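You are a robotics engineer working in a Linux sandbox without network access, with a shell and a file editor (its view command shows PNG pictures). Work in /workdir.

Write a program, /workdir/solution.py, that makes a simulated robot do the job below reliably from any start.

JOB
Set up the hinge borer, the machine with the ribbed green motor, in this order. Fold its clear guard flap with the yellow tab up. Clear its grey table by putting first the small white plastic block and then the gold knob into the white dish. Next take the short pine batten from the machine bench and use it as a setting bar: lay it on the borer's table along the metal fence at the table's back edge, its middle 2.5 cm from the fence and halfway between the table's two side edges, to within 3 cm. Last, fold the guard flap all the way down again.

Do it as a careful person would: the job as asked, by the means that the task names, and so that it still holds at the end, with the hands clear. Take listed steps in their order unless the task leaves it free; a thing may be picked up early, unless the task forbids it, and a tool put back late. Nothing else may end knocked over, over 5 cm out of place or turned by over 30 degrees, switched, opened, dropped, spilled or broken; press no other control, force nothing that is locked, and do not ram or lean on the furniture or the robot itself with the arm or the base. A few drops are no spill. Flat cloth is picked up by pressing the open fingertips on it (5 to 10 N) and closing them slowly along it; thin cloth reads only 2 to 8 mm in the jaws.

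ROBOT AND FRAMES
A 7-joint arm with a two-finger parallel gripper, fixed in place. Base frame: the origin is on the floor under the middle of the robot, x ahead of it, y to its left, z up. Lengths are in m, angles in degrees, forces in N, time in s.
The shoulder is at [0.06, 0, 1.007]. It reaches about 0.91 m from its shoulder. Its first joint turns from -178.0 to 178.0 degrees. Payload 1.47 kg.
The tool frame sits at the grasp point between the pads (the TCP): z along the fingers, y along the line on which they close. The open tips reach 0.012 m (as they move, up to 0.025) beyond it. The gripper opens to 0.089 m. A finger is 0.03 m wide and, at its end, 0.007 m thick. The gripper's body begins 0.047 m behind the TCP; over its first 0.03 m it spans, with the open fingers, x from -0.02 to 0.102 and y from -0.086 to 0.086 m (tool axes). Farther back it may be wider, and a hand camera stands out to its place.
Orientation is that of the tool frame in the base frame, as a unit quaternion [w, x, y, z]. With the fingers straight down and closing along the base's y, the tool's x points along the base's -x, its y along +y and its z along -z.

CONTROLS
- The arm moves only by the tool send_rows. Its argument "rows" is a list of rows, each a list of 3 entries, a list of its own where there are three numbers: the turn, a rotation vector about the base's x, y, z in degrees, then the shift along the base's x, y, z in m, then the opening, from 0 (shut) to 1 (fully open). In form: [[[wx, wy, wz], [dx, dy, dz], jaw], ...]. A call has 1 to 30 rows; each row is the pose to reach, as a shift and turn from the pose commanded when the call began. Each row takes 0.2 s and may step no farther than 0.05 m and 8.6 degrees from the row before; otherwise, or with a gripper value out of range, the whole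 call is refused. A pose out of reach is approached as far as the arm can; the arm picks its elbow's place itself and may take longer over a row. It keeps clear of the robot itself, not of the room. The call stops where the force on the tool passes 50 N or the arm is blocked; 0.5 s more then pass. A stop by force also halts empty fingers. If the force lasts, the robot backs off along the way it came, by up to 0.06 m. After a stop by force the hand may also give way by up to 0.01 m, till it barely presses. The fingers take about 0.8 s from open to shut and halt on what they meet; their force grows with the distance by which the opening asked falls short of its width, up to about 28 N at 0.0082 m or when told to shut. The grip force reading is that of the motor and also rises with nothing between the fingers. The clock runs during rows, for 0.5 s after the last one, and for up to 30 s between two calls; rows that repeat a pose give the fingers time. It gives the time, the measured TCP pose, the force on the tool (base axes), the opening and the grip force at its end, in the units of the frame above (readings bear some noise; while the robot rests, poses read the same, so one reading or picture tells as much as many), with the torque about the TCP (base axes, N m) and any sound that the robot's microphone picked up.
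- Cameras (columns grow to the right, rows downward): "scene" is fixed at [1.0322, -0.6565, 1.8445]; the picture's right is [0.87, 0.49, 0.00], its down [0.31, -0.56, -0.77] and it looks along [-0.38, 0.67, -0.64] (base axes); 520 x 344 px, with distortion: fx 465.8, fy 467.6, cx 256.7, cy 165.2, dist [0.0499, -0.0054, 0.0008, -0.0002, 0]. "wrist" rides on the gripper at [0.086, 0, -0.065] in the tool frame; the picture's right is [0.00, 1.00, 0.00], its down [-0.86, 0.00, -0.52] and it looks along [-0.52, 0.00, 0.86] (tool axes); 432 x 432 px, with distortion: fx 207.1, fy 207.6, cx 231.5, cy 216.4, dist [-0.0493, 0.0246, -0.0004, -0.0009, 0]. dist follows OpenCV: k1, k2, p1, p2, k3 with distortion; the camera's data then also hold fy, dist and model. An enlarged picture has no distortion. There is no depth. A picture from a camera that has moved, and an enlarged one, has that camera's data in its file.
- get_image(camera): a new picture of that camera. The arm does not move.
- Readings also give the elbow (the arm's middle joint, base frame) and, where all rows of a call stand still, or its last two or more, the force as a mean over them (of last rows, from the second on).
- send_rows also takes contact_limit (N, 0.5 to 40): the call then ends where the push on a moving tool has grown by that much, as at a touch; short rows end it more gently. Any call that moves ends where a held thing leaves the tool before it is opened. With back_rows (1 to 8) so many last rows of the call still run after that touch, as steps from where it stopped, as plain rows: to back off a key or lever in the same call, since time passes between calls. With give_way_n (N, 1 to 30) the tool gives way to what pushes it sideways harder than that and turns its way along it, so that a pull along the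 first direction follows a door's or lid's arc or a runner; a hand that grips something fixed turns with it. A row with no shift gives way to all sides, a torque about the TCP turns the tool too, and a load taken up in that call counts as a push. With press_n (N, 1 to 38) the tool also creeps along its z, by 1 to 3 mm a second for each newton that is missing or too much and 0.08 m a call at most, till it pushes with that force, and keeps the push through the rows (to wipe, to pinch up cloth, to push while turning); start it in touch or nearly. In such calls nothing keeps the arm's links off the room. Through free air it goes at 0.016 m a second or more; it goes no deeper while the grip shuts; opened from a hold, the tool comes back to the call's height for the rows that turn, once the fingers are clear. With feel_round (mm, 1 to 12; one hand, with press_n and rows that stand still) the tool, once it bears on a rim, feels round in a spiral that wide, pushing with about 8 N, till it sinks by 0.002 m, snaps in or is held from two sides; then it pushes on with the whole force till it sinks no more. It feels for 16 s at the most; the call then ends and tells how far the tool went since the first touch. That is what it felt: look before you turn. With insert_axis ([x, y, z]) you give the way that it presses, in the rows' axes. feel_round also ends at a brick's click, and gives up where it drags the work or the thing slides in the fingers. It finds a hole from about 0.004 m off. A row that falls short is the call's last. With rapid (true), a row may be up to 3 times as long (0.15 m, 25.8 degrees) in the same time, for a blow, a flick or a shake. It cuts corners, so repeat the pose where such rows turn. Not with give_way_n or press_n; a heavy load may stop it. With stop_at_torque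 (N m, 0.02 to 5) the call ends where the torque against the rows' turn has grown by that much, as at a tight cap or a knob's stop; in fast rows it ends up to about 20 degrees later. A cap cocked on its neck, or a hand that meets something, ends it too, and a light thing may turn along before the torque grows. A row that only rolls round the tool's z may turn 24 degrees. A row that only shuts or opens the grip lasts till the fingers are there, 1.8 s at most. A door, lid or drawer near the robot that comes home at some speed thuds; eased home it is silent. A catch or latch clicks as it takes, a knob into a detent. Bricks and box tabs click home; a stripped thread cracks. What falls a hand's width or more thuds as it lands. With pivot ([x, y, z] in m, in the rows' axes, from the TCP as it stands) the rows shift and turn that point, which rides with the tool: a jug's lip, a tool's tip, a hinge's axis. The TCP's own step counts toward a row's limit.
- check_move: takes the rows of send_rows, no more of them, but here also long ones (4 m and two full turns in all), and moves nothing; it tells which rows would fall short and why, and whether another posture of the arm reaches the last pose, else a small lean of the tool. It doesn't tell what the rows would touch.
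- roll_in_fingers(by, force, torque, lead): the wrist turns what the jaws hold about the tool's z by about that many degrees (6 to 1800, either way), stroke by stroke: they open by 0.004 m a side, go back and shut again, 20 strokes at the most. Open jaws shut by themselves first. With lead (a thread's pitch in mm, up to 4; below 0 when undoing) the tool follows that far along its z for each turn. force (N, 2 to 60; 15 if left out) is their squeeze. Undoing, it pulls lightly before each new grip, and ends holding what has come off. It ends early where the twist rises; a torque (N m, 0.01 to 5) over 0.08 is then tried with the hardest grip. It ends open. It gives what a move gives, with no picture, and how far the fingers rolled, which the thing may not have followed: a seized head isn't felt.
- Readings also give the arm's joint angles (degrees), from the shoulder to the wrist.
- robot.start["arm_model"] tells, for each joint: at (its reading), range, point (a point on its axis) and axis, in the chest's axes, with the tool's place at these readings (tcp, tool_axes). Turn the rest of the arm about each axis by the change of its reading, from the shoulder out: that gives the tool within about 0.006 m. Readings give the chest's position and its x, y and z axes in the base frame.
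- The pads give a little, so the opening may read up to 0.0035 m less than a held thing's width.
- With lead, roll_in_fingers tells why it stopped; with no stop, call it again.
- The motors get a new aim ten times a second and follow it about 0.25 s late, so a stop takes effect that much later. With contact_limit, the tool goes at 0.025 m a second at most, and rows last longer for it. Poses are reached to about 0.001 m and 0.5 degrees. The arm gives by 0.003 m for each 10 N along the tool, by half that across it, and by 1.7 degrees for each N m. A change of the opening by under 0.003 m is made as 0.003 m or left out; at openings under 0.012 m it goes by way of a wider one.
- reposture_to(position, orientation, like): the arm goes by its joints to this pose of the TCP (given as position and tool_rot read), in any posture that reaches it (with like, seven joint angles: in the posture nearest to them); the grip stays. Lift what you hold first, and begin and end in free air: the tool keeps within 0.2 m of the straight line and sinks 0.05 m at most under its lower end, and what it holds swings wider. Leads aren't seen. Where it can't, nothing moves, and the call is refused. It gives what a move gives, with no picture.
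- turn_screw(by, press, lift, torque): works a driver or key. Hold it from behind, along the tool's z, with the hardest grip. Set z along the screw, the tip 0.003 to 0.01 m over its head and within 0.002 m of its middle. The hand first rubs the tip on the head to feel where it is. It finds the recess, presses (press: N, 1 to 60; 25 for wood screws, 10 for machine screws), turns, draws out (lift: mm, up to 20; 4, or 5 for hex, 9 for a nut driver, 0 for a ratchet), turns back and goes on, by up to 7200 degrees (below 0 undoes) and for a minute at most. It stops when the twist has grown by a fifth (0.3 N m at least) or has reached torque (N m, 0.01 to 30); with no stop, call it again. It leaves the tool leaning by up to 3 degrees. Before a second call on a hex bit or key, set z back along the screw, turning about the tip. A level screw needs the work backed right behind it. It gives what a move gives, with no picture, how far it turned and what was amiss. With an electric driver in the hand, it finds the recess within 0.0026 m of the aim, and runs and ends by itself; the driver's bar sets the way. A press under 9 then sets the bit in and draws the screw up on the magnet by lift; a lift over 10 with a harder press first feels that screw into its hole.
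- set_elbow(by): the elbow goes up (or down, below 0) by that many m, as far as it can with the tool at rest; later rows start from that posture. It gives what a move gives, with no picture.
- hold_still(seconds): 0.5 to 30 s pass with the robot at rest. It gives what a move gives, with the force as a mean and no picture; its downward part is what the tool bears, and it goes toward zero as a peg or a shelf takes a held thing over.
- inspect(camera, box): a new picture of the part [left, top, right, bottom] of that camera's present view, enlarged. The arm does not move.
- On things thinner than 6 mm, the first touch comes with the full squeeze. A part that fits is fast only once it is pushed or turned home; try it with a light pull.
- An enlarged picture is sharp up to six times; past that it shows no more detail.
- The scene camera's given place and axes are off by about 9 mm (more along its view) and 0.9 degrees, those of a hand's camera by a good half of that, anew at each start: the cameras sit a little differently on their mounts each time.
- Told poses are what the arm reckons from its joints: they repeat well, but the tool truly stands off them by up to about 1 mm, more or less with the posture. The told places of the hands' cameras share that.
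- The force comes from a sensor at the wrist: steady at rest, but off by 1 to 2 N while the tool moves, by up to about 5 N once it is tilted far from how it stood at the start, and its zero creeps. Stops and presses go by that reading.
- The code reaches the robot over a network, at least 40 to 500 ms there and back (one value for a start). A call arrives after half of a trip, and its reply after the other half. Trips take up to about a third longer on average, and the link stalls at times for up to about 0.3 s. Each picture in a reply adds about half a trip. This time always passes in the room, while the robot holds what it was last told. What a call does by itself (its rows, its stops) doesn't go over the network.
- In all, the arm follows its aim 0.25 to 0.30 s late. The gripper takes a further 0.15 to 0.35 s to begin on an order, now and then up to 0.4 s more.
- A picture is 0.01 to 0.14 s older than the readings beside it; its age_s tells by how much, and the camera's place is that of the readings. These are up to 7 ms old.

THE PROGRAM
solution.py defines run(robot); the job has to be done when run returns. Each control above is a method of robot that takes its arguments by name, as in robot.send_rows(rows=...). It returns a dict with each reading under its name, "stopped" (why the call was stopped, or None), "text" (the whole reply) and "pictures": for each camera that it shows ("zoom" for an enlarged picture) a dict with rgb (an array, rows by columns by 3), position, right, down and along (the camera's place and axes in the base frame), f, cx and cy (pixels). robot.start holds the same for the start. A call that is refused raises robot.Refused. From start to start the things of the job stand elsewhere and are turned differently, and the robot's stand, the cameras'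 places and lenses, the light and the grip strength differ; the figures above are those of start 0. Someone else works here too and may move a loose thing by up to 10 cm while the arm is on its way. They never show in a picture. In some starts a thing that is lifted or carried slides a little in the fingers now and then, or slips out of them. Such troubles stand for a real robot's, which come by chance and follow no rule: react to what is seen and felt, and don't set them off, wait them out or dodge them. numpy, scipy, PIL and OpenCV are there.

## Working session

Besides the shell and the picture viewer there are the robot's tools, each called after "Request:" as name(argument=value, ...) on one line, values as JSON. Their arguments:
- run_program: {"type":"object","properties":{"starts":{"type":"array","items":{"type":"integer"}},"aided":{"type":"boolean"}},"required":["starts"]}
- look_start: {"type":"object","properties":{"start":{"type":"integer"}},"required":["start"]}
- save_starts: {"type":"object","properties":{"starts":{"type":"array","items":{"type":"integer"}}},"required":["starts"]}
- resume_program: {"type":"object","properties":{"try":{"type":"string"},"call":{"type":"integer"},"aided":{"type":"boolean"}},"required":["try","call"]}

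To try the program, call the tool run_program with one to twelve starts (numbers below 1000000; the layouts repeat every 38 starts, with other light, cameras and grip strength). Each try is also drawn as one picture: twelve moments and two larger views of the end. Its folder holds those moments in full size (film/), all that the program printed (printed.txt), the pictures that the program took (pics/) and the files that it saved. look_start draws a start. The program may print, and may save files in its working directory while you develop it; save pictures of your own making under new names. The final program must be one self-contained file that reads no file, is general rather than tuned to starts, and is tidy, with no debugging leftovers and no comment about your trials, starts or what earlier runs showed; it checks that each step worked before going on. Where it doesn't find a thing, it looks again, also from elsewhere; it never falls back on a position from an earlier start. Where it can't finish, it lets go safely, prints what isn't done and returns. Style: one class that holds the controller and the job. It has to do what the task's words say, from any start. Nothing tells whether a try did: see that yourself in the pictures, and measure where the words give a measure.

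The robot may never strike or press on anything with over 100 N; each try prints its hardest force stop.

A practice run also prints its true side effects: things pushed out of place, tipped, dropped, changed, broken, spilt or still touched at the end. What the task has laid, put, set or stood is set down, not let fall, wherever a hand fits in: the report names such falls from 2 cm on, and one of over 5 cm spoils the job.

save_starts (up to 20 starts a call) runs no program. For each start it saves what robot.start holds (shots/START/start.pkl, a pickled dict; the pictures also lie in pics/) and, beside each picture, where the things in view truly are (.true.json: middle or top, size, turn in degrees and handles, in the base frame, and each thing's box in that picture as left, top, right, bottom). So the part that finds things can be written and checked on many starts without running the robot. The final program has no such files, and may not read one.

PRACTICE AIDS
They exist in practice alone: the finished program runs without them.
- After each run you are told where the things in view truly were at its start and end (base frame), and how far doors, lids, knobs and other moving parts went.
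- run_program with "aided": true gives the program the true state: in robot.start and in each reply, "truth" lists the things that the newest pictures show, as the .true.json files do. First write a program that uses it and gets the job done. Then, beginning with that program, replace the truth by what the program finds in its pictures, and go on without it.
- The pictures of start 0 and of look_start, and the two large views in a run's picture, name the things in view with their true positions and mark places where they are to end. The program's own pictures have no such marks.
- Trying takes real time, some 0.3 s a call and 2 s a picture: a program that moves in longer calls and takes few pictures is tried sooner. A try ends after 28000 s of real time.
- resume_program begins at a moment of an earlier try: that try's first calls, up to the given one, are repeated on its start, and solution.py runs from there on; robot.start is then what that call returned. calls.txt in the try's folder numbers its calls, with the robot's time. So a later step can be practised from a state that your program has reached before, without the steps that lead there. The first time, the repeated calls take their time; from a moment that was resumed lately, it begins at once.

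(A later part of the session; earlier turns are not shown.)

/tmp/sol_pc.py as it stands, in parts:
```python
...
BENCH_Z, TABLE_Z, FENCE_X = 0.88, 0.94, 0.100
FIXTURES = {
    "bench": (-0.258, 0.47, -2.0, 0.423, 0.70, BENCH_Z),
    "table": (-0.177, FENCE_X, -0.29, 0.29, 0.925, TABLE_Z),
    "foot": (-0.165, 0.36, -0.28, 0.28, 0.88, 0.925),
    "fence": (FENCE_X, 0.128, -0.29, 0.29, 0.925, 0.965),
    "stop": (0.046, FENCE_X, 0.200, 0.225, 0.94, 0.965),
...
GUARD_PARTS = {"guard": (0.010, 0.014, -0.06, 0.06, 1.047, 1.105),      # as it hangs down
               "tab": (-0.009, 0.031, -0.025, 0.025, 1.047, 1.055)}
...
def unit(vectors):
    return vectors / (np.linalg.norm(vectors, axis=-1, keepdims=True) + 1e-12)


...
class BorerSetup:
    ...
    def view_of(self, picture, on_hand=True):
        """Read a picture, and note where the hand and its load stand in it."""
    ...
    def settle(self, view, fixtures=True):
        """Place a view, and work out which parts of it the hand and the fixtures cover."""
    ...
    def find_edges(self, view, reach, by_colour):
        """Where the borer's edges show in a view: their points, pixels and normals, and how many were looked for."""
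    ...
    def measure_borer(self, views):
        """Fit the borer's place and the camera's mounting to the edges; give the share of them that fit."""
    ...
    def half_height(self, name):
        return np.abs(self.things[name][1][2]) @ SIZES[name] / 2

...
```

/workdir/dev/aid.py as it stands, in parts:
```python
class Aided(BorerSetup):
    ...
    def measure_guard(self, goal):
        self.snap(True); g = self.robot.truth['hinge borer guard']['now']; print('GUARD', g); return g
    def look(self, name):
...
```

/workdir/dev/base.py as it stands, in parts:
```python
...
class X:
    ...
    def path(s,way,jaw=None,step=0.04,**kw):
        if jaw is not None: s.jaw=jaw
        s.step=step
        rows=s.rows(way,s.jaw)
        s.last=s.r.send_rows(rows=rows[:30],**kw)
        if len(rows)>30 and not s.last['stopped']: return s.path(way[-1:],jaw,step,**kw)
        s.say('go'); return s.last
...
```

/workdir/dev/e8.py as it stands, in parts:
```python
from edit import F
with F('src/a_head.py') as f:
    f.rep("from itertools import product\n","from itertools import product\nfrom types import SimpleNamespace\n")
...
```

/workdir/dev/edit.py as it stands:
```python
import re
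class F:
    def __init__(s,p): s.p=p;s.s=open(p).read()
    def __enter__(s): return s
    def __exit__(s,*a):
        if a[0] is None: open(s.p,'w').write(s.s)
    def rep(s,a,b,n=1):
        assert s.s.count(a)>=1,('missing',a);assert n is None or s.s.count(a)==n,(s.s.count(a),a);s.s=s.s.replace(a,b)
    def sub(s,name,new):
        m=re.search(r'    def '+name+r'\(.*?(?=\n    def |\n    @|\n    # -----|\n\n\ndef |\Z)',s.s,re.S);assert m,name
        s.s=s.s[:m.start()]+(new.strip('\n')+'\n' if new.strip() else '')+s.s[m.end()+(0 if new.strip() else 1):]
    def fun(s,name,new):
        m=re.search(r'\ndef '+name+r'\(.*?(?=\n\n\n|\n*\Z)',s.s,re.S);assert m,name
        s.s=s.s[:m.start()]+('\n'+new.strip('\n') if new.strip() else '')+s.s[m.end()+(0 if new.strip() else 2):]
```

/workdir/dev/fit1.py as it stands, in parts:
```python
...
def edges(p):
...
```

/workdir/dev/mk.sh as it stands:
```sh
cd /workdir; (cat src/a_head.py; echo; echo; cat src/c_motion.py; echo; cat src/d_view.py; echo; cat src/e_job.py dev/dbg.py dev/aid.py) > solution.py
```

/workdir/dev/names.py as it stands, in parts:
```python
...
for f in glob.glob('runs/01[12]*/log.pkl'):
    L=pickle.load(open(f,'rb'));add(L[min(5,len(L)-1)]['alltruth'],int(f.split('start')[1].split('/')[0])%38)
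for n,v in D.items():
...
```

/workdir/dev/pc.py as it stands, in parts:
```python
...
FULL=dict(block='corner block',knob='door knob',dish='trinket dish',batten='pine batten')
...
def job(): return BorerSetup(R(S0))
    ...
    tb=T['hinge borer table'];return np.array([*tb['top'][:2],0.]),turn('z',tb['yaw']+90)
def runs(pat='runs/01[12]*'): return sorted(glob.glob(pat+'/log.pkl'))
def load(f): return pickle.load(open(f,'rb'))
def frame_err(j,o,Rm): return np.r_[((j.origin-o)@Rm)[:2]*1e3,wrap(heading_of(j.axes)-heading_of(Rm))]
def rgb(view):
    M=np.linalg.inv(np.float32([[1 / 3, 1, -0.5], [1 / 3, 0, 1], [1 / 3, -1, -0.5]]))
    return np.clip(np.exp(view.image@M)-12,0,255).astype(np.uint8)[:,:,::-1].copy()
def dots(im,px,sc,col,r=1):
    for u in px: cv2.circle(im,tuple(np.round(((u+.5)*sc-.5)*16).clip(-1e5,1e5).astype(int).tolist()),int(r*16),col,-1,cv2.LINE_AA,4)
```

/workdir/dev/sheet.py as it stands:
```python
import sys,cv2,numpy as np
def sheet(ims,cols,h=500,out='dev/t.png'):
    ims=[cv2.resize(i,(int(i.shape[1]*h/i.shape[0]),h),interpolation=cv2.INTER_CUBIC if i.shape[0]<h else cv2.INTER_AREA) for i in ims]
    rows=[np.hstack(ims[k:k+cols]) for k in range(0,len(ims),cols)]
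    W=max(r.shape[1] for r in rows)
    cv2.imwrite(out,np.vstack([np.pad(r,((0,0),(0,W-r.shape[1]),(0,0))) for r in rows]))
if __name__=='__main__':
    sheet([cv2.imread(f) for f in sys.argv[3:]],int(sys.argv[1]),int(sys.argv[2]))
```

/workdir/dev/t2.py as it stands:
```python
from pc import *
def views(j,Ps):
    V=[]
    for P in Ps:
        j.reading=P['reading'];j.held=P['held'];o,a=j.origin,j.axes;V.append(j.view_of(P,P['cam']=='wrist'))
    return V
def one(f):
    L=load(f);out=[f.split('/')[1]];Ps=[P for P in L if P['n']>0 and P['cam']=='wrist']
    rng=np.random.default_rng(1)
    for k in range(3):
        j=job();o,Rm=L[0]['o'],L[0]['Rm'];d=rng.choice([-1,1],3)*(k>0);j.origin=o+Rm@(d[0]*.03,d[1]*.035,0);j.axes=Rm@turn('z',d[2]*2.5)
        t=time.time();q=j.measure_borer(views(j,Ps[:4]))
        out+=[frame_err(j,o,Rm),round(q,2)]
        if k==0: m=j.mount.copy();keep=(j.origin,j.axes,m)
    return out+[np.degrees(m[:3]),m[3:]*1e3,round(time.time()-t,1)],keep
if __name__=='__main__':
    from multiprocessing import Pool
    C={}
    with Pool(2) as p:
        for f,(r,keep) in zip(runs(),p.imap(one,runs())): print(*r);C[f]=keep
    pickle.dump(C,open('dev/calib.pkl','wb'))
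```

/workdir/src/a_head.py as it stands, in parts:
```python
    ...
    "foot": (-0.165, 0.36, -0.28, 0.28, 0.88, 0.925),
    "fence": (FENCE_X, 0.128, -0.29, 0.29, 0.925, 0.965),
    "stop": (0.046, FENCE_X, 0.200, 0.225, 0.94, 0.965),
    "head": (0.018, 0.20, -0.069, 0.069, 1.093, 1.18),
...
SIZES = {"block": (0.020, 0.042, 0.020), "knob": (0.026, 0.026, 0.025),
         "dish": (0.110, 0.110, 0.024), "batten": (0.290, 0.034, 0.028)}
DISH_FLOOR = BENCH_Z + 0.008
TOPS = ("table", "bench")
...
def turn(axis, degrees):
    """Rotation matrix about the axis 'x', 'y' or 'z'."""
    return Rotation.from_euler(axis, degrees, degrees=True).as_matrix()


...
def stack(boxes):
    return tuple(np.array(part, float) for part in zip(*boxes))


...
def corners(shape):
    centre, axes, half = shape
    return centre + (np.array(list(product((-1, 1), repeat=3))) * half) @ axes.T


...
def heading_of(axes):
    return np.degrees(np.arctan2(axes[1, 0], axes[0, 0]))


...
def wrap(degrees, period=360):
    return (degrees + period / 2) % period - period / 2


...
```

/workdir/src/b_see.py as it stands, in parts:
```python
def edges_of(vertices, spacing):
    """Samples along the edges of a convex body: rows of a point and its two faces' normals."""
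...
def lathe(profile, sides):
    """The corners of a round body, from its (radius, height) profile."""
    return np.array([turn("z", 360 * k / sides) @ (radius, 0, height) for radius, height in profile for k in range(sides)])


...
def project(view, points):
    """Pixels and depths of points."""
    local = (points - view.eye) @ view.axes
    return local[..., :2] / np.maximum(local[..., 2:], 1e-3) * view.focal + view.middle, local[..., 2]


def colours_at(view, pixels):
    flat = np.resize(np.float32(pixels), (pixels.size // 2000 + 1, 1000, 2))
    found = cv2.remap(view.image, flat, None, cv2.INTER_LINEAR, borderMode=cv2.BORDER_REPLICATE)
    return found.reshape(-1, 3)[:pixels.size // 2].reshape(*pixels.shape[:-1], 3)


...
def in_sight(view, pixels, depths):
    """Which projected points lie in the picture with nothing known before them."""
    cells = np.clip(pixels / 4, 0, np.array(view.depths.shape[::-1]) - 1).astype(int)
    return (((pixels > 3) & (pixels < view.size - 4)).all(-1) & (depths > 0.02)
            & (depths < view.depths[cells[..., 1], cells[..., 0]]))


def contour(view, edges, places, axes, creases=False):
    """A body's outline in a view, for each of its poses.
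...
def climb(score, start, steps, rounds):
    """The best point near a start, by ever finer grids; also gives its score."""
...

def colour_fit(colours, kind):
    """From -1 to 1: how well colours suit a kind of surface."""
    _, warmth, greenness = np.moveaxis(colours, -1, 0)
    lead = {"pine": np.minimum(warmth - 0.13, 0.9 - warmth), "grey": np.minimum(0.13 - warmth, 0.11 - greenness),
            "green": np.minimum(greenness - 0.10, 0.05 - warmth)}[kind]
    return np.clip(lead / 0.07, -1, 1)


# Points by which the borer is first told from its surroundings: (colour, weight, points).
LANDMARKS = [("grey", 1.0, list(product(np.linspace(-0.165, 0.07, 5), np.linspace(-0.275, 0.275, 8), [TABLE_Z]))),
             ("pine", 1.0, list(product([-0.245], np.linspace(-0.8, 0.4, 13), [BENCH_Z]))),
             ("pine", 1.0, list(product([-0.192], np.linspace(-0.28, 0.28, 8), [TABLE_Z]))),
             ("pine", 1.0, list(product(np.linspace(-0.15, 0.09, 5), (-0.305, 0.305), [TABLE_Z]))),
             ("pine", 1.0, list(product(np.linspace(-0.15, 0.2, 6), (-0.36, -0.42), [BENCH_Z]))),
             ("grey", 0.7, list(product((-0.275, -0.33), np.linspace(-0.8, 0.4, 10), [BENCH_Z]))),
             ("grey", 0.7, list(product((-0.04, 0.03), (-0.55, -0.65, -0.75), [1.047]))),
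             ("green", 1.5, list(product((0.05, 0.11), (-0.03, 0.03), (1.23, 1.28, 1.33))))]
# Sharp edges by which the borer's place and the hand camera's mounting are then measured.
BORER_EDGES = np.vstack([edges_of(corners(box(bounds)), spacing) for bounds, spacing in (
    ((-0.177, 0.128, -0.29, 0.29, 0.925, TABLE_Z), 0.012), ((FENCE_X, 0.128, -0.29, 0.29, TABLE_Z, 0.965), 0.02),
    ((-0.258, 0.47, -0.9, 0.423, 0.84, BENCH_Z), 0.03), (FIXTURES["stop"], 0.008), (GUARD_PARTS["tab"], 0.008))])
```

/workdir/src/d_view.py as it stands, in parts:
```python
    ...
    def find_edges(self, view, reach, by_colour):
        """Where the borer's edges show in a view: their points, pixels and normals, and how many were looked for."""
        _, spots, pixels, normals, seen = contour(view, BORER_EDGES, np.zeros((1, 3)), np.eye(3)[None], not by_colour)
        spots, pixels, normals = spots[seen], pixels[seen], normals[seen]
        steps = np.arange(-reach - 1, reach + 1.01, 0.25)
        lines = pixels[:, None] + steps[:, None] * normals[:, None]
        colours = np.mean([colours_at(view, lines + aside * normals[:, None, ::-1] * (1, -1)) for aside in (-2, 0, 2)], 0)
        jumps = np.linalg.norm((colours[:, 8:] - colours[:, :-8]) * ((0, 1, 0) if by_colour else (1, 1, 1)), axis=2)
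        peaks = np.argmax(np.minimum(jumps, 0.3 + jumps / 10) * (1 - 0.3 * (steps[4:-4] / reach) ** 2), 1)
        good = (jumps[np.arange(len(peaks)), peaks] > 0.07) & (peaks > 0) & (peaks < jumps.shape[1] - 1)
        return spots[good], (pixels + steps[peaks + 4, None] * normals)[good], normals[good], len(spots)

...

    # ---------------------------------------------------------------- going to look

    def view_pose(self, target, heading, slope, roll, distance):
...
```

```bash
cd /workdir; cat > dev/t3.py <<'EOF'
from t2 import *
import pc
C=load('dev/calib.pkl')
B=dict(table=(-0.177, 0.128, -0.29, 0.29, 0.925, TABLE_Z),fence=(FENCE_X, 0.128, -0.29, 0.29, TABLE_Z, 0.965),bench=(-0.258, 0.47, -0.9, 0.423, 0.84, BENCH_Z),stop=FIXTURES['stop'],tab=GUARD_PARTS['tab'])
import collections
D=collections.defaultdict(list)
for f in runs('runs/012*'):
    L=load(f);j=job();j.origin,j.axes,j.mount=C[f];V=views(j,[P for P in L if P['n']>0]);q=j.measure_borer(V)
    e=frame_err(j,L[0]['o'],L[0]['Rm']);print(f[5:16],e,round(q,2),np.degrees(j.mount[:3]-C[f][2][:3]),(j.mount-C[f][2])[3:]*1e3)
    for v in V:
        sp,px,n,_=j.find_edges(v,3,False);p,d=project(v,sp);r=((px-p)*n).sum(1)*d/207*1e3
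        for s,rr,nn in zip(sp,r,n):
            for k,b in B.items():
                lo,hi=np.array(b[::2]),np.array(b[1::2])
                if (s>lo-1e-6).all() and (s<hi+1e-6).all():
                    D[k+' '+''.join(a+('-' if abs(s[i]-lo[i])<1e-6 else '+') for i,a in enumerate('xyz') if min(abs(s[i]-lo[i]),abs(s[i]-hi[i]))<1e-6)].append(rr)
for k in sorted(D):
    if len(D[k])>40: print(k,len(D[k]),np.percentile(D[k],[10,25,50,75,90]))
EOF
python3 dev/t3.py
```

```text
012_start38 [-0.59 -0.08 -0.05] 0.79 [-0.01  0.01  0.05] [-0.18 -0.07  0.33]
012_start39 [-0.49  1.09  0.01] 0.72 [ 0.1  -0.14 -0.08] [1.4  0.58 0.45]
012_start40 [-0.03  0.05 -0.09] 0.78 [-0.02 -0.01  0.01] [ 0.19 -0.25  0.15]
012_start41 [-0.56  0.67 -0.04] 0.8 [-0.01 -0.    0.02] [ 0.19 -0.14  0.49]
012_start44 [-0.57  0.41 -0.12] 0.74 [ 0.42  0.07 -0.11] [0.   2.44 1.66]
012_start45 [1.57 0.21 0.  ] 0.7 [ 0.11  0.01 -0.04] [0.05 0.54 0.88]
012_start49 [-1.93 -0.35 -0.17] 0.8 [-0.04 -0.03  0.09] [ 0.08 -0.29  0.24]
012_start50 [-1.33  0.72  0.1 ] 0.75 [ 0.07  0.05 -0.12] [-0.27  0.28 -0.25]
012_start53 [-1.06  0.8  -0.01] 0.77 [0.12 0.01 0.01] [0.02 0.76 0.46]
012_start54 [-1.32  0.44  0.04] 0.75 [ 0.11 -0.06  0.04] [0.45 0.56 0.93]
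012_start55 [-0.26  0.51 -0.1 ] 0.79 [ 0.05 -0.05 -0.04] [0.57 0.29 0.57]
012_start56 [-0.88  0.26 -0.03] 0.75 [-0.09  0.02  0.06] [-0.26 -0.62  0.4 ]
bench x+z+ 419 [-4.17 -2.61 -1.62 -0.6   0.  ]
bench x-z+ 242 [-3.52 -2.13 -0.77  0.77  2.89]
bench y+z+ 169 [-4.59 -2.64 -0.54  2.52  4.13]
bench y-z+ 43 [-0.49  0.9   2.65  4.45  6.37]
fence x+z+ 1115 [-0.77  0.    0.32  0.5   0.86]
fence x+z- 1765 [-3.51 -1.86 -0.91  0.83  3.32]
fence x- 120 [-1.47 -0.91 -0.44 -0.26  0.  ]
fence x-y+ 46 [-1.95 -1.66 -1.27 -0.92 -0.21]
fence x-y- 75 [-1.86 -1.42 -1.04  0.    0.41]
fence x-z+ 1360 [-2.56 -0.77  0.    0.44  1.47]
fence x-z- 1236 [-3.24 -1.55  0.    0.47  1.37]
fence y+z+ 41 [-0.68 -0.4   0.    0.38  0.46]
fence y+z- 66 [-1.02  0.12  1.7   2.63  3.55]
fence y-z+ 65 [-0.4   0.    0.    0.51  0.91]
fence y-z- 128 [-3.06 -2.43 -0.48  1.79  2.72]
stop x+y- 120 [-1.47 -0.91 -0.44 -0.26  0.  ]
stop x+z+ 176 [-0.97 -0.42  0.    0.    0.44]
stop x-y+ 154 [-1.84 -1.62 -1.34 -1.19 -0.87]
stop x-y- 156 [-2.24 -0.77  0.41  1.33  2.33]
stop x-z+ 152 [-0.67  0.    0.39  1.29  2.61]
stop x-z- 157 [-2.28 -2.01 -1.83 -1.66 -1.31]
stop y+z+ 351 [-0.91 -0.47 -0.38  0.    0.  ]
stop y-z+ 345 [-1.71 -0.89  0.71  1.31  1.85]
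stop y-z- 353 [-2.4  -2.11 -1.6  -0.86 -0.42]
tab x+z+ 118 [-1.79 -1.51 -1.06 -0.74  0.  ]
tab x-y+ 57 [-0.33  0.    0.23  0.6   1.53]
tab x-y- 56 [-0.46  0.    0.48  0.98  2.44]
tab x-z+ 281 [-1.46 -0.82  2.25  2.74  3.2 ]
tab x-z- 340 [-0.75 -0.56 -0.32 -0.22  0.  ]
tab y+z+ 265 [-0.91 -0.34  0.    0.58  1.21]
tab y+z- 106 [-2.73 -2.27 -1.66 -1.2  -0.48]
tab y-z+ 252 [-0.3   0.    0.58  1.47  2.31]
tab y-z- 165 [-2.13 -1.45 -0.73  0.    0.35]
table x+z+ 1765 [-3.51 -1.86 -0.91  0.83  3.32]
table x-z+ 1875 [-0.36  0.    0.    0.37  0.66]
table x-z- 549 [-1.84 -0.87 -0.36  0.    0.  ]
table y+z+ 718 [-0.77 -0.4   0.    0.37  0.72]
table y-z+ 1623 [-0.49  0.    0.    0.42  0.91]
table y-z- 763 [-2.56 -1.55 -0.74 -0.33  0.  ]
table z+ 1746 [-2.85 -1.94 -0.81  0.    0.99]
```

```bash
cd /workdir; python3 - <<'EOF'
import sys;sys.path.insert(0,'dev')
from edit import F
with F('src/b_see.py') as f:
    f.rep('''    ((-0.177, 0.128, -0.29, 0.29, 0.925, TABLE_Z), 0.012), ((FENCE_X, 0.128, -0.29, 0.29, TABLE_Z, 0.965), 0.02),
    ((-0.258, 0.47, -0.9, 0.423, 0.84, BENCH_Z), 0.03), (FIXTURES["stop"], 0.008), (GUARD_PARTS["tab"], 0.008))])
''','''    (FIXTURES["table"], 0.012), (FIXTURES["fence"], 0.02), (FIXTURES["stop"], 0.01), (GUARD_PARTS["tab"], 0.01))])
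''')
    f.s+='''BLOCK_CORNERS = np.array([(x, y, z) for x, z in ((-0.01, -0.01), (0.01, -0.01), (0.01, 0.01)) for y in (-0.021, 0.021)])
OUTLINES = {
    "block": edges_of(BLOCK_CORNERS, 0.005),
    "knob": np.vstack([edges_of(lathe(profile, 12), 0.008) for profile in (
        ((0.0105, -0.0125), (0.013, -0.0095), (0.0115, -0.006)), ((0.004, -0.002), (0.0055, 0.0125)))]),
    "dish": edges_of(lathe(((0.032, -0.012), (0.0553, 0.011)), 32), 0.03),
    "batten": edges_of(corners((np.zeros(3), np.eye(3), np.array(SIZES["batten"]) / 2)), 0.011)}
'''
with F('src/a_head.py') as f:
    f.rep('"fence": (FENCE_X, 0.128, -0.29, 0.29, 0.925, 0.965)','"fence": (FENCE_X, 0.128, -0.29, 0.29, TABLE_Z, 0.965)')
    f.rep('0.200, 0.225, 0.94, 0.965)','0.200, 0.225, 0.942, 0.965)')
EOF
cat > dev/ds.py <<'EOF'
"""dataset of calibrated wrist views with the true poses of the things"""
from t2 import *
def dataset(pat='runs/01[12]*'):
    C=load('dev/calib.pkl')
    for f in runs(pat):
        L=load(f);j=job();j.origin,j.axes,j.mount=C[f]
        for P in L:
            if P['cam']!='wrist' or P['n']==0: continue
            j.reading=P['reading'];j.held=P['held'];j.guard=P['guard']
            T={t['name']:t for t in P['truth']}
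            if 'hinge borer guard' in T: j.guard=T['hinge borer guard']['now']
            tr={k:((np.array(T[n]['centre'])-j.origin)@j.axes,j.axes.T@turn('z',T[n]['yaw'])) for k,n in FULL.items() if n in T and not(j.held and j.held[0]==k)}
            j.things={k:((np.array(P['alltruth'][n]['centre'])-j.origin)@j.axes,j.axes.T@turn('z',P['alltruth'][n]['yaw'])) for k,n in FULL.items() if n in P['alltruth']}
            yield f.split('/')[1][4:],P,j,tr
def crop(v,name,pose,size=240,col=(255,0,255),extra=None,creases=None):
    _,sp,px,n,seen=contour(v,OUTLINES[name],pose[0][None],pose[1][None],name in('block','batten') if creases is None else creases)
    c=(px.max(0)+px.min(0))/2;h=(px.max(0)-px.min(0)).max()*.7+4;sc=size/2/h
    M=np.array([[sc,0,-(c[0]-h)*sc],[0,sc,-(c[1]-h)*sc]]);im=cv2.warpAffine(rgb(v),M,(size,size),flags=cv2.INTER_CUBIC)
    dots(im,((px-(c-h))*sc)[seen],1,col,1.2);dots(im,((px-(c-h))*sc)[~seen],1,(255,128,0),1)
    if extra: cv2.putText(im,extra,(2,12),0,.42,(0,0,255),1)
    return im
EOF
cat > dev/t.py <<'EOF'
from ds import *
out={k:[] for k in FULL}
for r,P,j,tr in dataset('runs/011*'):
    v=j.settle(j.view_of(P))
    for k,pose in tr.items():
        px,d=project(v,pose[0][None])
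        if in_sight(v,px,d)[0] and d[0]<dict(block=.17,knob=.17,dish=.2,batten=.3)[k]: out[k].append(crop(v,k,pose,extra=f"{r} {P['n']}"))
ims=[]
for k,n in (('knob',16),('block',16),('dish',8),('batten',8)): ims+=[out[k][i] for i in np.linspace(0,len(out[k])-1,n).astype(int)]
sheet(ims,8,240)
EOF
python3 dev/t2.py >/dev/null; python3 dev/t.py
```

```text
(no output)
```

View /workdir/dev/t.png

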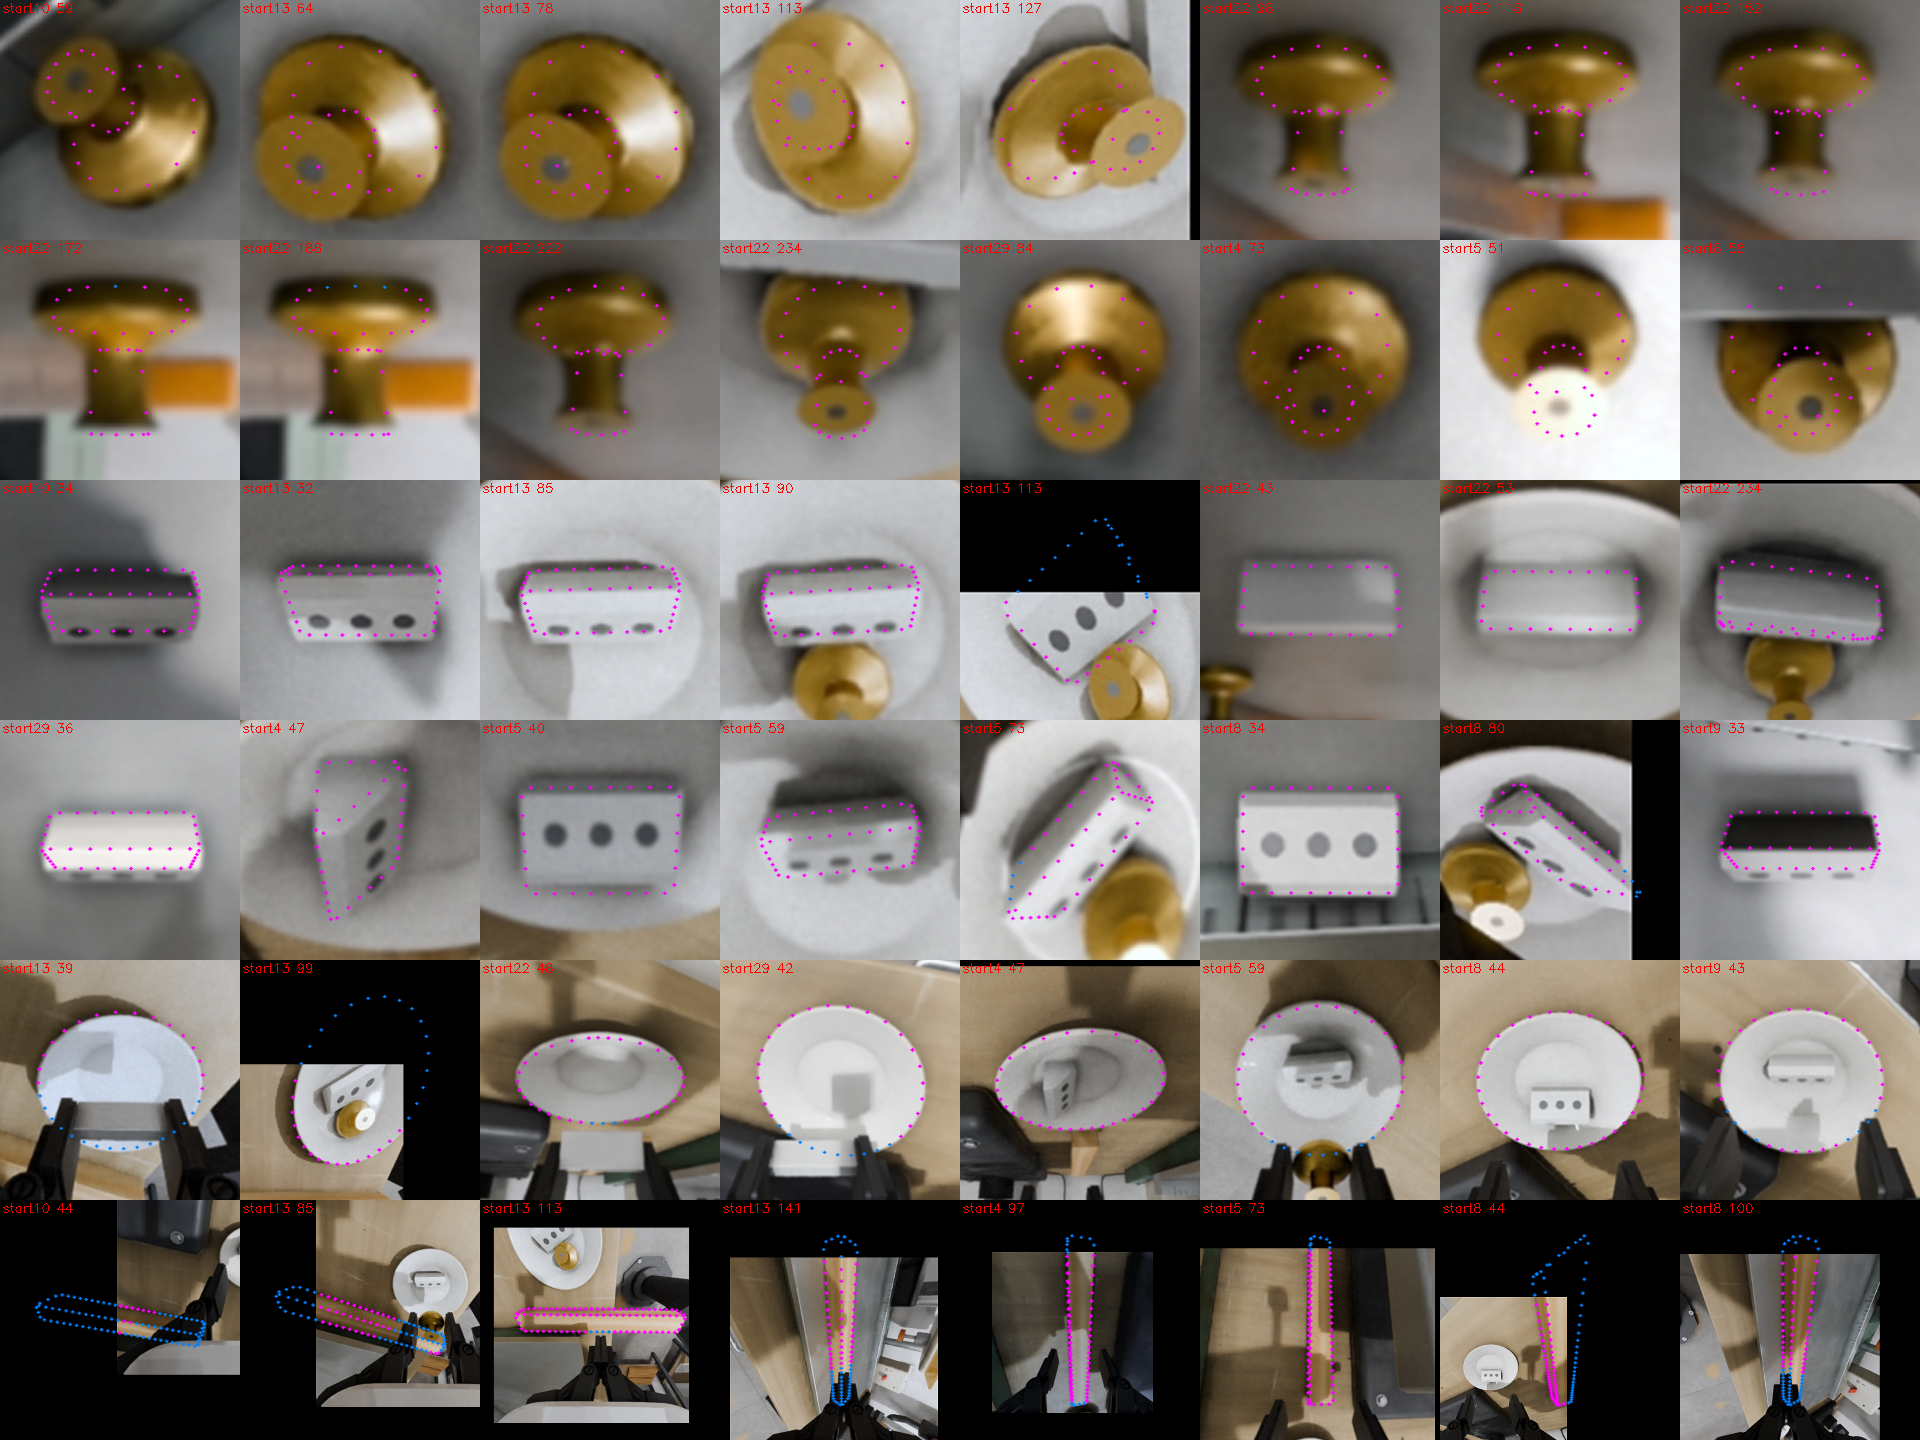

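```bash
cd /workdir; python3 - <<'EOF'
import sys;sys.path.insert(0,'dev')
from edit import F
with F('src/b_see.py') as f:
    f.fun('contour','''
def contour(view, edges, places, axes, creases):
    """A body's outline in a view, for each of its poses, as far as it is in sight.

    Gives, sample by sample: which pose and sample it is, its point, its pixel and depth,
    and the way out of the body in the picture.
    """
    points, one, two = edges.transpose(1, 0, 2)
    eyes = np.einsum("ni,nij->nj", view.eye - places, axes)
    facing = [eyes @ normals.T > (points * normals).sum(1) for normals in (one, two)]
    pose, sample = np.nonzero(facing[0] | facing[1] if creases else facing[0] ^ facing[1])
    spots = np.einsum("kij,kj->ki", axes[pose], points[sample]) + places[pose]
    pixels, depths = project(view, spots)
    seen = in_sight(view, pixels, depths)
    pose, sample = pose[seen], sample[seen]
    outward = np.cross(np.cross(one, two)[sample], points[sample] - eyes[pose])
    outward *= np.sign((outward * (one + two)[sample]).sum(1, keepdims=True))
    outward = unit(np.einsum("kij,kj->ki", axes[pose], outward) @ view.axes[:, :2])
    return pose, sample, spots[seen], pixels[seen], depths[seen], outward
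''')
    f.fun('colour_fit','''
def colour_fit(colours, kind):
    """From -1 to 1: how well colours suit a kind of surface."""
    low, high = np.array(TINTS[kind]).T
    return np.clip(np.minimum(colours[..., 1:] - low, high - colours[..., 1:]).min(-1) / 0.07, -1, 1)


def outline_support(name, views, places, axes, blur=0.0, stride=1):
    """How well the views show a thing's outline at each pose: summed support and sample count, side by side."""
    edges, (kind, contrast, faint) = OUTLINES[name][::stride], LOOKS[name]
    outward = edges[:, 1] + edges[:, 2]
    sides = np.argmax(np.hstack([outward[:, :2], -outward[:, :2]]) * np.tile(SIZES[name][:2], 2) ** 2, 1)
    sums, counts = np.zeros((2, 4 * len(places)))
    for view in views:
        pose, sample, _, pixels, depths, normals = contour(view, edges, places, axes, contrast is None)
        normals *= np.maximum(1.0, blur * view.focal[0] / depths)[:, None]
        colours = colours_at(view, pixels[:, None] + np.array([[-3], [-1], [1], [3]]) * normals[:, None])
        jumps = colours[:, :-1] - colours[:, 1:]
        jumps = np.linalg.norm(jumps, axis=2) if contrast is None else np.maximum(jumps @ contrast, 0.0)
        sharp = np.maximum(jumps[:, 1] - (jumps[:, 0] + jumps[:, 2]) * (0.2 if blur else 0.5), 0.0) / (jumps[:, 1] + faint)
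        cells = 4 * pose + sides[sample]
        sums += np.bincount(cells, sharp * (colour_fit(colours[:, 1], kind) + 1) / 2, len(sums))
        counts += np.bincount(cells, minlength=len(sums))
    return sums.reshape(-1, 4), counts.reshape(-1, 4)


def outline_fit(*arguments):
    """From 0 to 1: how well all four sides of a thing show at each pose."""
    sums, counts = outline_support(*arguments)
    return np.exp(np.log((sums + 0.2) / (counts + 1.5)).mean(1))
''')
    i=f.s.index('BLOCK_CORNERS')
    f.s=f.s[:i]+'''OUTLINES = {
    "block": edges_of([(x, y, z) for x, z in ((-0.01, -0.01), (0.01, -0.01), (0.01, 0.01), (0.006, 0.01), (-0.01, -0.006))
                       for y in (-0.021, 0.021)], 0.005),
    "knob": np.vstack([edges_of(lathe(profile, 12), 0.008) for profile in (
        ((0.012, -0.0125), (0.0153, -0.009), (0.0135, -0.005)), ((0.004, 0.0), (0.0075, 0.012)))]),
    "dish": edges_of(lathe(((0.032, -0.012), (0.0553, 0.011)), 32), 0.03),
    "batten": edges_of(corners((np.zeros(3), np.eye(3), np.array(SIZES["batten"]) / 2)), 0.011)}
# Ranges of warmth and greenness.
TINTS = {"pine": ((0.13, 1.3), (-0.2, 0.3)), "grey": ((-0.4, 0.13), (-0.2, 0.11)), "green": ((-0.9, 0.05), (0.10, 0.9)),
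         "white": ((-0.4, 0.25), (-0.2, 0.12)), "gold": ((0.45, 4.0), (-0.05, 2.0))}
# A thing's tint, the channels in which it stands out (None: in any way), and what counts as a faint edge.
LOOKS = {"block": ("white", None, 0.04), "knob": ("gold", (0, 1, 0), 0.15),
         "dish": ("white", (0.3, -1, 0), 0.06), "batten": ("pine", None, 0.06)}
'''
with F('src/d_view.py') as f:
    f.rep('''        _, spots, pixels, normals, seen = contour(view, BORER_EDGES, np.zeros((1, 3)), np.eye(3)[None], not by_colour)
        spots, pixels, normals = spots[seen], pixels[seen], normals[seen]
''','''        _, _, spots, pixels, _, normals = contour(view, BORER_EDGES, np.zeros((1, 3)), np.eye(3)[None], not by_colour)
''')
with F('dev/ds.py') as f:
    f.rep("_,sp,px,n,seen=contour","_,_,sp,px,_,n=contour")
    f.rep("    c=(px.max(0)","    seen=np.ones(len(px),bool)\n    if not len(px): return np.zeros((size,size,3),np.uint8)\n    c=(px.max(0)")
EOF
cat > dev/t4.py <<'EOF'
from ds import *
import pc
from scipy.optimize import minimize
D={k:[] for k in FULL}
for r,P,j,tr in dataset():
    v=j.settle(j.view_of(P))
    for k,pose in tr.items():
        px,d=project(v,pose[0][None])
        if in_sight(v,px,d)[0] and d[0]<dict(block=.32,knob=.32,dish=.32,batten=.36)[k] and len(D[k])<400 and (k in('dish','batten') or pose[0][2]>.93): D[k].append((v,pose))
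shape=dict(
knob=(lambda p:np.vstack([edges_of(lathe(q,12),0.02) for q in(((p[0],-.0125),(p[1],p[2]),(p[3],p[4])),((p[5],0.),(p[6],p[7])))]),[.012,.0153,-.009,.0135,-.005,.004,.0075,.012]),
dish=(lambda p:edges_of(lathe(((0.032,-0.012),(p[0],p[1])),32),0.03),[.0553,.011]),
block=(lambda p:edges_of([(x,y,z) for x,z in((-p[0],-.01),(p[0],-.01),(p[0],p[1]),(p[2],p[1]),(-p[0],p[3])) for y in(-p[4],p[4])],0.005),[.01,.01,.006,-.006,.021]),
batten=(lambda p:edges_of(corners((np.array([0,0,p[2]-.014])/2,np.eye(3),np.array([p[0],p[1],(p[2]+.014)/2]))),0.011),[.145,.017,.014]))
G=np.array([(x,y,0) for x in np.arange(-2,2.1,.5) for y in np.arange(-2,2.1,.5)])*1e-3
for k,(fn,p) in shape.items():
    S=D[k][::max(1,len(D[k])//50)];p=np.array(p)
    def sc(p):
        OUTLINES[k]=fn(p);return np.mean([outline_fit(k,[v],c+G,np.tile(a,(len(G),1,1))).max() for v,(c,a) in S])
    b=sc(p);print(k,len(S),b)
    for st in(.001,.001,.0005,.0005):
        for i in range(len(p)):
            for sg in(1,-1):
                q=p.copy();q[i]+=sg*st;s=sc(q)
                if s>b:b,p=s,q;break
    print(p*1e3,b)
EOF
export OMP_NUM_THREADS=1 OPENBLAS_NUM_THREADS=1; time python3 dev/t4.py
```

```text
knob 86 0.22481943389501968
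[ 14.5  15.3 -10.   15.   -7.    6.    7.5  13. ] 0.25873310569336205
dish 76 0.3634969554311876
[56.3 10. ] 0.3902398916688998
block 63 0.36969834546606006
[10.   9.5  3.5 -4.5 21. ] 0.42227279129054274
batten 77 0.3353175974723387
[145.5  17.   13.5] 0.3369863361501756
real	0m21.174s
user	0m21.249s
sys	0m0.673s
```

```bash
cd /workdir; python3 - <<'EOF'
import sys;sys.path.insert(0,'dev')
from edit import F
with F('src/b_see.py') as f:
    f.rep('(0.006, 0.01), (-0.01, -0.006))','(0.004, 0.01), (-0.01, -0.004))')
    f.rep('((0.012, -0.0125), (0.0153, -0.009), (0.0135, -0.005)), ((0.004, 0.0), (0.0075, 0.012)))])','((0.0135, -0.0125), (0.0153, -0.010), (0.015, -0.007)), ((0.0055, 0.002), (0.0075, 0.0125)))])')
    f.rep('lathe(profile, 12), 0.008)','lathe(profile, 16), 0.008)')
    f.rep('(0.0553, 0.011)','(0.056, 0.0105)')
    f.s+='''# The ways in which a thing can lie: its axes, and the headings to try. The usual way comes first.
RESTS = {"block": [(np.eye(3), range(0, 360, 15)), (turn("y", 180), range(0, 360, 15)), (turn("x", 90), range(0, 360, 20))],
         "knob": [(np.eye(3), [0]), (turn("y", 180), [0]), (turn("y", 90), range(0, 360, 20))],
         "dish": [(np.eye(3), [0])],
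         "batten": [(np.eye(3), range(0, 180, 3)), (turn("x", 90), range(0, 180, 3))]}
'''
with F('src/d_view.py') as f:
    f.rep('''    # ---------------------------------------------------------------- going to look
''','''    def heights_at(self, name, spots):
        """The height of what a thing would stand on at each spot; 0 off the bench."""
        heights = np.zeros(len(spots))
        for x0, x1, y0, y1, bottom, top in FIXTURES.values():
            inside = (spots[:, 0] > x0) & (spots[:, 0] < x1) & (spots[:, 1] > y0) & (spots[:, 1] < y1)
            heights[inside & (heights < top) & (0.5 < bottom < 0.95)] = top
        allowed = np.isin(heights, (BENCH_Z, TABLE_Z))
        if name in SMALL and "batten" in self.things:
            centre, axes = self.things["batten"]
            on_top = (np.abs((spots - centre[:2]) @ axes[:2]) <= np.array(SIZES["batten"]) / 2).all(1)
            heights[on_top] = centre[2] + self.half_height("batten")
        if name in SMALL and "dish" in self.things:
            radius = np.linalg.norm(spots - self.things["dish"][0][:2], axis=1)
            heights = np.where(radius < 0.055, np.interp(radius, (0.022, 0.055), (DISH_FLOOR, BENCH_Z + 0.024)), heights)
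        return heights, allowed

    def refine(self, name, views, centre, axes, step, rounds=4, pull=0.0):
        """Slide and turn a thing's pose until its outline fits best; give the pose and the fit."""
        spin = np.degrees(step / max(SIZES[name]) * 2) * (name != "dish" and not (name == "knob" and abs(axes[2, 2]) > 0.9))

        def poses(trials):
            return centre + trials @ np.eye(trials.shape[1], 3) * (1, 1, 0), turn("z", trials[:, -1:] * bool(spin)) @ axes

        def score(trials):
            return outline_fit(name, views, *poses(trials)) - pull * np.linalg.norm(trials[:, :2], axis=1)

        steps = np.array([step, step, spin] if spin else [step, step])
        best, fit = climb(score, 0 * steps, steps, rounds)
        return tuple(part[0] for part in poses(best[None])), fit

    def search(self, name, views, around, radius, rest):
        """The pose near a point in which the views show a thing best, and the fit."""
        (lying, headings), pitch = rest, 0.004 if name in SMALL else 0.006
        grid = np.arange(-radius, radius + 0.001, pitch)
        spots = np.stack(np.meshgrid(grid, grid), -1).reshape(-1, 2) + around[:2]
        floors, allowed = self.heights_at(name, spots)
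        places = np.c_[spots, floors + np.abs(lying[2]) @ SIZES[name] / 2][allowed & (spots[:, 1] > -0.9)]
        likely = np.zeros(len(places), bool)
        for view in views:
            pixels, depths = project(view, places)
            likely |= in_sight(view, pixels, depths) & may_show(name, view, pixels, depths)
        places, turns = places[likely], turn("z", np.array(headings)[:, None]) @ lying
        spot, way = np.indices((len(places), len(turns))).reshape(2, -1)
        for share in (0.45, -0.45, 0.2, -0.2) * (name == "batten"):
            clear = self.heights_at(name, (places[spot] + share * SIZES[name][0] * turns[way, :, 0])[:, :2])[0] < places[spot, 2]
            spot, way = spot[clear], way[clear]
        if not len(spot):
            return None, 0.0
        for stride, keep in ((3, 1500), (1, 150)):
            fits = np.concatenate([outline_fit(name, views, places[spot[part]], turns[way[part]], pitch / 2, stride)
                                   for part in np.array_split(np.arange(len(spot)), len(spot) // 10000 + 1)])
            order = np.argsort(-fits)[:keep]
            spot, way = spot[order], way[order]
        results = []
        while len(spot) and len(results) < 8:
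            results.append(self.refine(name, views, places[spot[0]], turns[way[0]], pitch / 3))
            other = (np.linalg.norm(places[spot] - places[spot[0]], axis=1) > 0.009) | (turns[way, :, 0] @ turns[way[0], :, 0] < 0.8)
            spot, way = spot[other], way[other]
        self.results = results
        return max(results, key=lambda result: result[1])

    # ---------------------------------------------------------------- going to look
''')
with F('src/b_see.py') as f:
    f.rep('''def outline_support(''','''def may_show(name, view, pixels, depths):
    """A quick test of where a thing's middle could be: its tint is there, and a small thing has sharp edges round it."""
    spread = np.array([(0, 0), *(turn("z", angle)[:2, 0] for angle in range(0, 360, 45))]) * view.focal * 0.007
    colours = colours_at(view, pixels[:, None] + spread / np.maximum(depths, 0.05)[:, None, None])
    suited = (colour_fit(colours, LOOKS[name][0]) > 0).mean(1) > 0.5
    if name != "block":
        return suited
    wider = colours_at(view, pixels[:, None] + 2.6 * spread / np.maximum(depths, 0.05)[:, None, None])
    return suited & (np.ptp(np.hstack([colours, wider])[..., 0], axis=1) > 0.12)


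def outline_support(''')
with F('src/a_head.py') as f:
    f.rep('DISH_FLOOR =','SMALL = ("block", "knob")\nDISH_FLOOR =')
EOF
cat > dev/t5.py <<'EOF'
from ds import *
def err(k,pose,true):
    d=(pose[0]-true[0])*1e3;a=wrap(heading_of(pose[1])-heading_of(true[1]),360 if k=='block' else 180) if k in('block','batten') else 0
    return d,a
def one(f):
    V=[];out=f[5:16]
    for r,P,j,tr in dataset(f[:-8]):
        V.append(j.settle(j.view_of(P)));T=j.things
        if len(V)==4: break
    j.things={}
    for k in('dish','batten','block','knob'):
        t=time.time();pose,fit=j.search(k,V,np.array([0,-.25,0]),.65,RESTS[k][0]);d,a=err(k,pose,T[k])
        sec=max([s for p,s in j.results if np.linalg.norm(p[0]-T[k][0])>.02],default=0)
        out+=f' |{k} {d[0]:5.1f} {d[1]:5.1f} {a:4.0f} f{fit:.2f}/{sec:.2f} {time.time()-t:2.0f}s'
    return out
if __name__=='__main__':
    from multiprocessing import Pool
    with Pool(2) as p:
        for r in p.imap(one,runs()): print(r,flush=True)
EOF
export OMP_NUM_THREADS=1 OPENBLAS_NUM_THREADS=1; time python3 dev/t5.py
```

```text
011_start10 |dish  -1.5  -2.0    0 f0.53/0.16  0s |batten  -0.9  -0.0    0 f0.41/0.24  9s |block  -1.0  -0.4   -1 f0.49/0.34  7s |knob -13.4 380.4    0 f0.15/0.15  0s
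011_start13 |dish  -0.6  -0.5    0 f0.53/0.16  0s |batten  -1.9  -1.6   -0 f0.26/0.20  8s |block  -0.5  -0.6    0 f0.50/0.31  6s |knob  -1.4   0.2    0 f0.46/0.17  0s
011_start22 |dish  -0.6   0.3    0 f0.41/0.17  0s |batten   1.4   0.1   -0 f0.33/0.24  9s |block   0.8  -0.1   -2 f0.31/0.24  7s |knob  -2.0   0.2    0 f0.27/0.11  0s
011_start29 |dish  -1.5  -1.4    0 f0.46/0.13  0s |batten  -1.1   0.3    0 f0.45/0.24  8s |block 282.5 -422.1  -39 f0.38/0.38  6s |knob  -1.5   1.3    0 f0.39/0.13  0s
011_start4/ |dish  -0.7  -1.2    0 f0.48/0.14  0s |batten  -0.5   1.0    0 f0.36/0.27  7s |block  -2.1   1.3    2 f0.43/0.30  6s |knob  -1.1  -0.4    0 f0.32/0.13  0s
011_start5/ |dish  -0.8   0.1    0 f0.42/0.13  0s |batten  -0.2   0.0   -0 f0.40/0.25  9s |block   0.9  -0.3   -0 f0.36/0.20  6s |knob   1.7   2.5    0 f0.25/0.11  0s
011_start8/ |dish  -0.7  -2.0    0 f0.54/0.14  0s |batten  -1.1  -1.0   -1 f0.42/0.33  9s |block   0.1  -0.8   -1 f0.50/0.25  7s |knob   0.7  -0.6    0 f0.43/0.17  0s
011_start9/ |dish   0.5  -1.7    0 f0.56/0.17  0s |batten   0.7   0.7    0 f0.33/0.22  8s |block   0.8   0.8    1 f0.50/0.34  6s |knob  -0.6   1.7    0 f0.29/0.17  0s
012_start38 |dish   0.3  -1.3    0 f0.49/0.19  0s |batten   0.1  -0.8   -0 f0.43/0.29  9s |block   1.1  -0.4    1 f0.47/0.35  7s |knob   0.2   0.2    0 f0.38/0.13  0s
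012_start39 |dish   1.4  -0.1    0 f0.37/0.17  0s |batten   1.0   0.7   -0 f0.32/0.25  8s |block  -0.6   0.7   -0 f0.34/0.29  6s |knob  -0.5   1.0    0 f0.28/0.14  0s
012_start40 |dish   5.1  -2.2    0 f0.19/0.10  0s |batten   3.5  -3.1    1 f0.23/0.17  5s |block -231.2 248.5   84 f0.30/0.30  6s |knob   4.1  -3.1    0 f0.17/0.11  0s
012_start41 |dish   0.7  -0.4    0 f0.49/0.12  0s |batten  -0.2   0.7    0 f0.48/0.26  8s |block  -0.4   0.2   -2 f0.42/0.34  6s |knob  -0.4   0.3    0 f0.36/0.12  0s
012_start44 |dish  -3.4   0.1    0 f0.46/0.15  0s |batten  -4.5  -0.7   -0 f0.37/0.24  9s |block  -2.5  -1.6   -0 f0.37/0.23  7s |knob   0.5  -0.3    0 f0.33/0.13  0s
012_start45 |dish   6.5  -6.4    0 f0.20/0.10  0s |batten -151.4  -4.5   -0 f0.29/0.29  5s |block   7.0   6.3   11 f0.25/0.20  4s |knob   3.3   0.2    0 f0.25/0.16  0s
012_start49 |dish  -1.7  -1.2    0 f0.56/0.17  0s |batten  -2.0  -0.6    0 f0.43/0.29  9s |block  -1.1  -0.3    2 f0.49/0.32  7s |knob  -0.7   0.8    0 f0.40/0.15  0s
012_start50 |dish   0.7  -0.1    0 f0.38/0.13  0s |batten  -0.6   0.3   -0 f0.36/0.24  8s |block -250.0 356.2 -171 f0.34/0.34  7s |knob  -0.2  -0.1    0 f0.34/0.14  0s
012_start53 |dish   0.5  -1.1    0 f0.50/0.16  0s |batten   0.4  -0.5   -0 f0.53/0.27 10s |block   0.8   0.3    2 f0.56/0.38  7s |knob  -0.1   0.8    0 f0.46/0.15  0s
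012_start54 |dish   1.3  -1.8    0 f0.40/0.11  0s |batten  -0.3   0.3   -0 f0.31/0.24  9s |block   0.4   0.1    0 f0.40/0.30  7s |knob  -0.5   0.9    0 f0.34/0.14  0s
012_start55 |dish   0.5  -0.1    0 f0.37/0.15  0s |batten  -0.5  -0.6   -0 f0.55/0.31 10s |block  -0.7   0.0   -1 f0.48/0.36  6s |knob  -0.5   0.8    0 f0.42/0.16  0s
012_start56 |dish   1.7  -1.3    0 f0.52/0.14  0s |batten   0.8   0.6    0 f0.33/0.25 10s |block   0.7   0.3    0 f0.46/0.39  7s |knob   0.2   0.3    0 f0.32/0.13  0s
real	2m36.333s
user	4m54.880s
sys	0m11.190s
```

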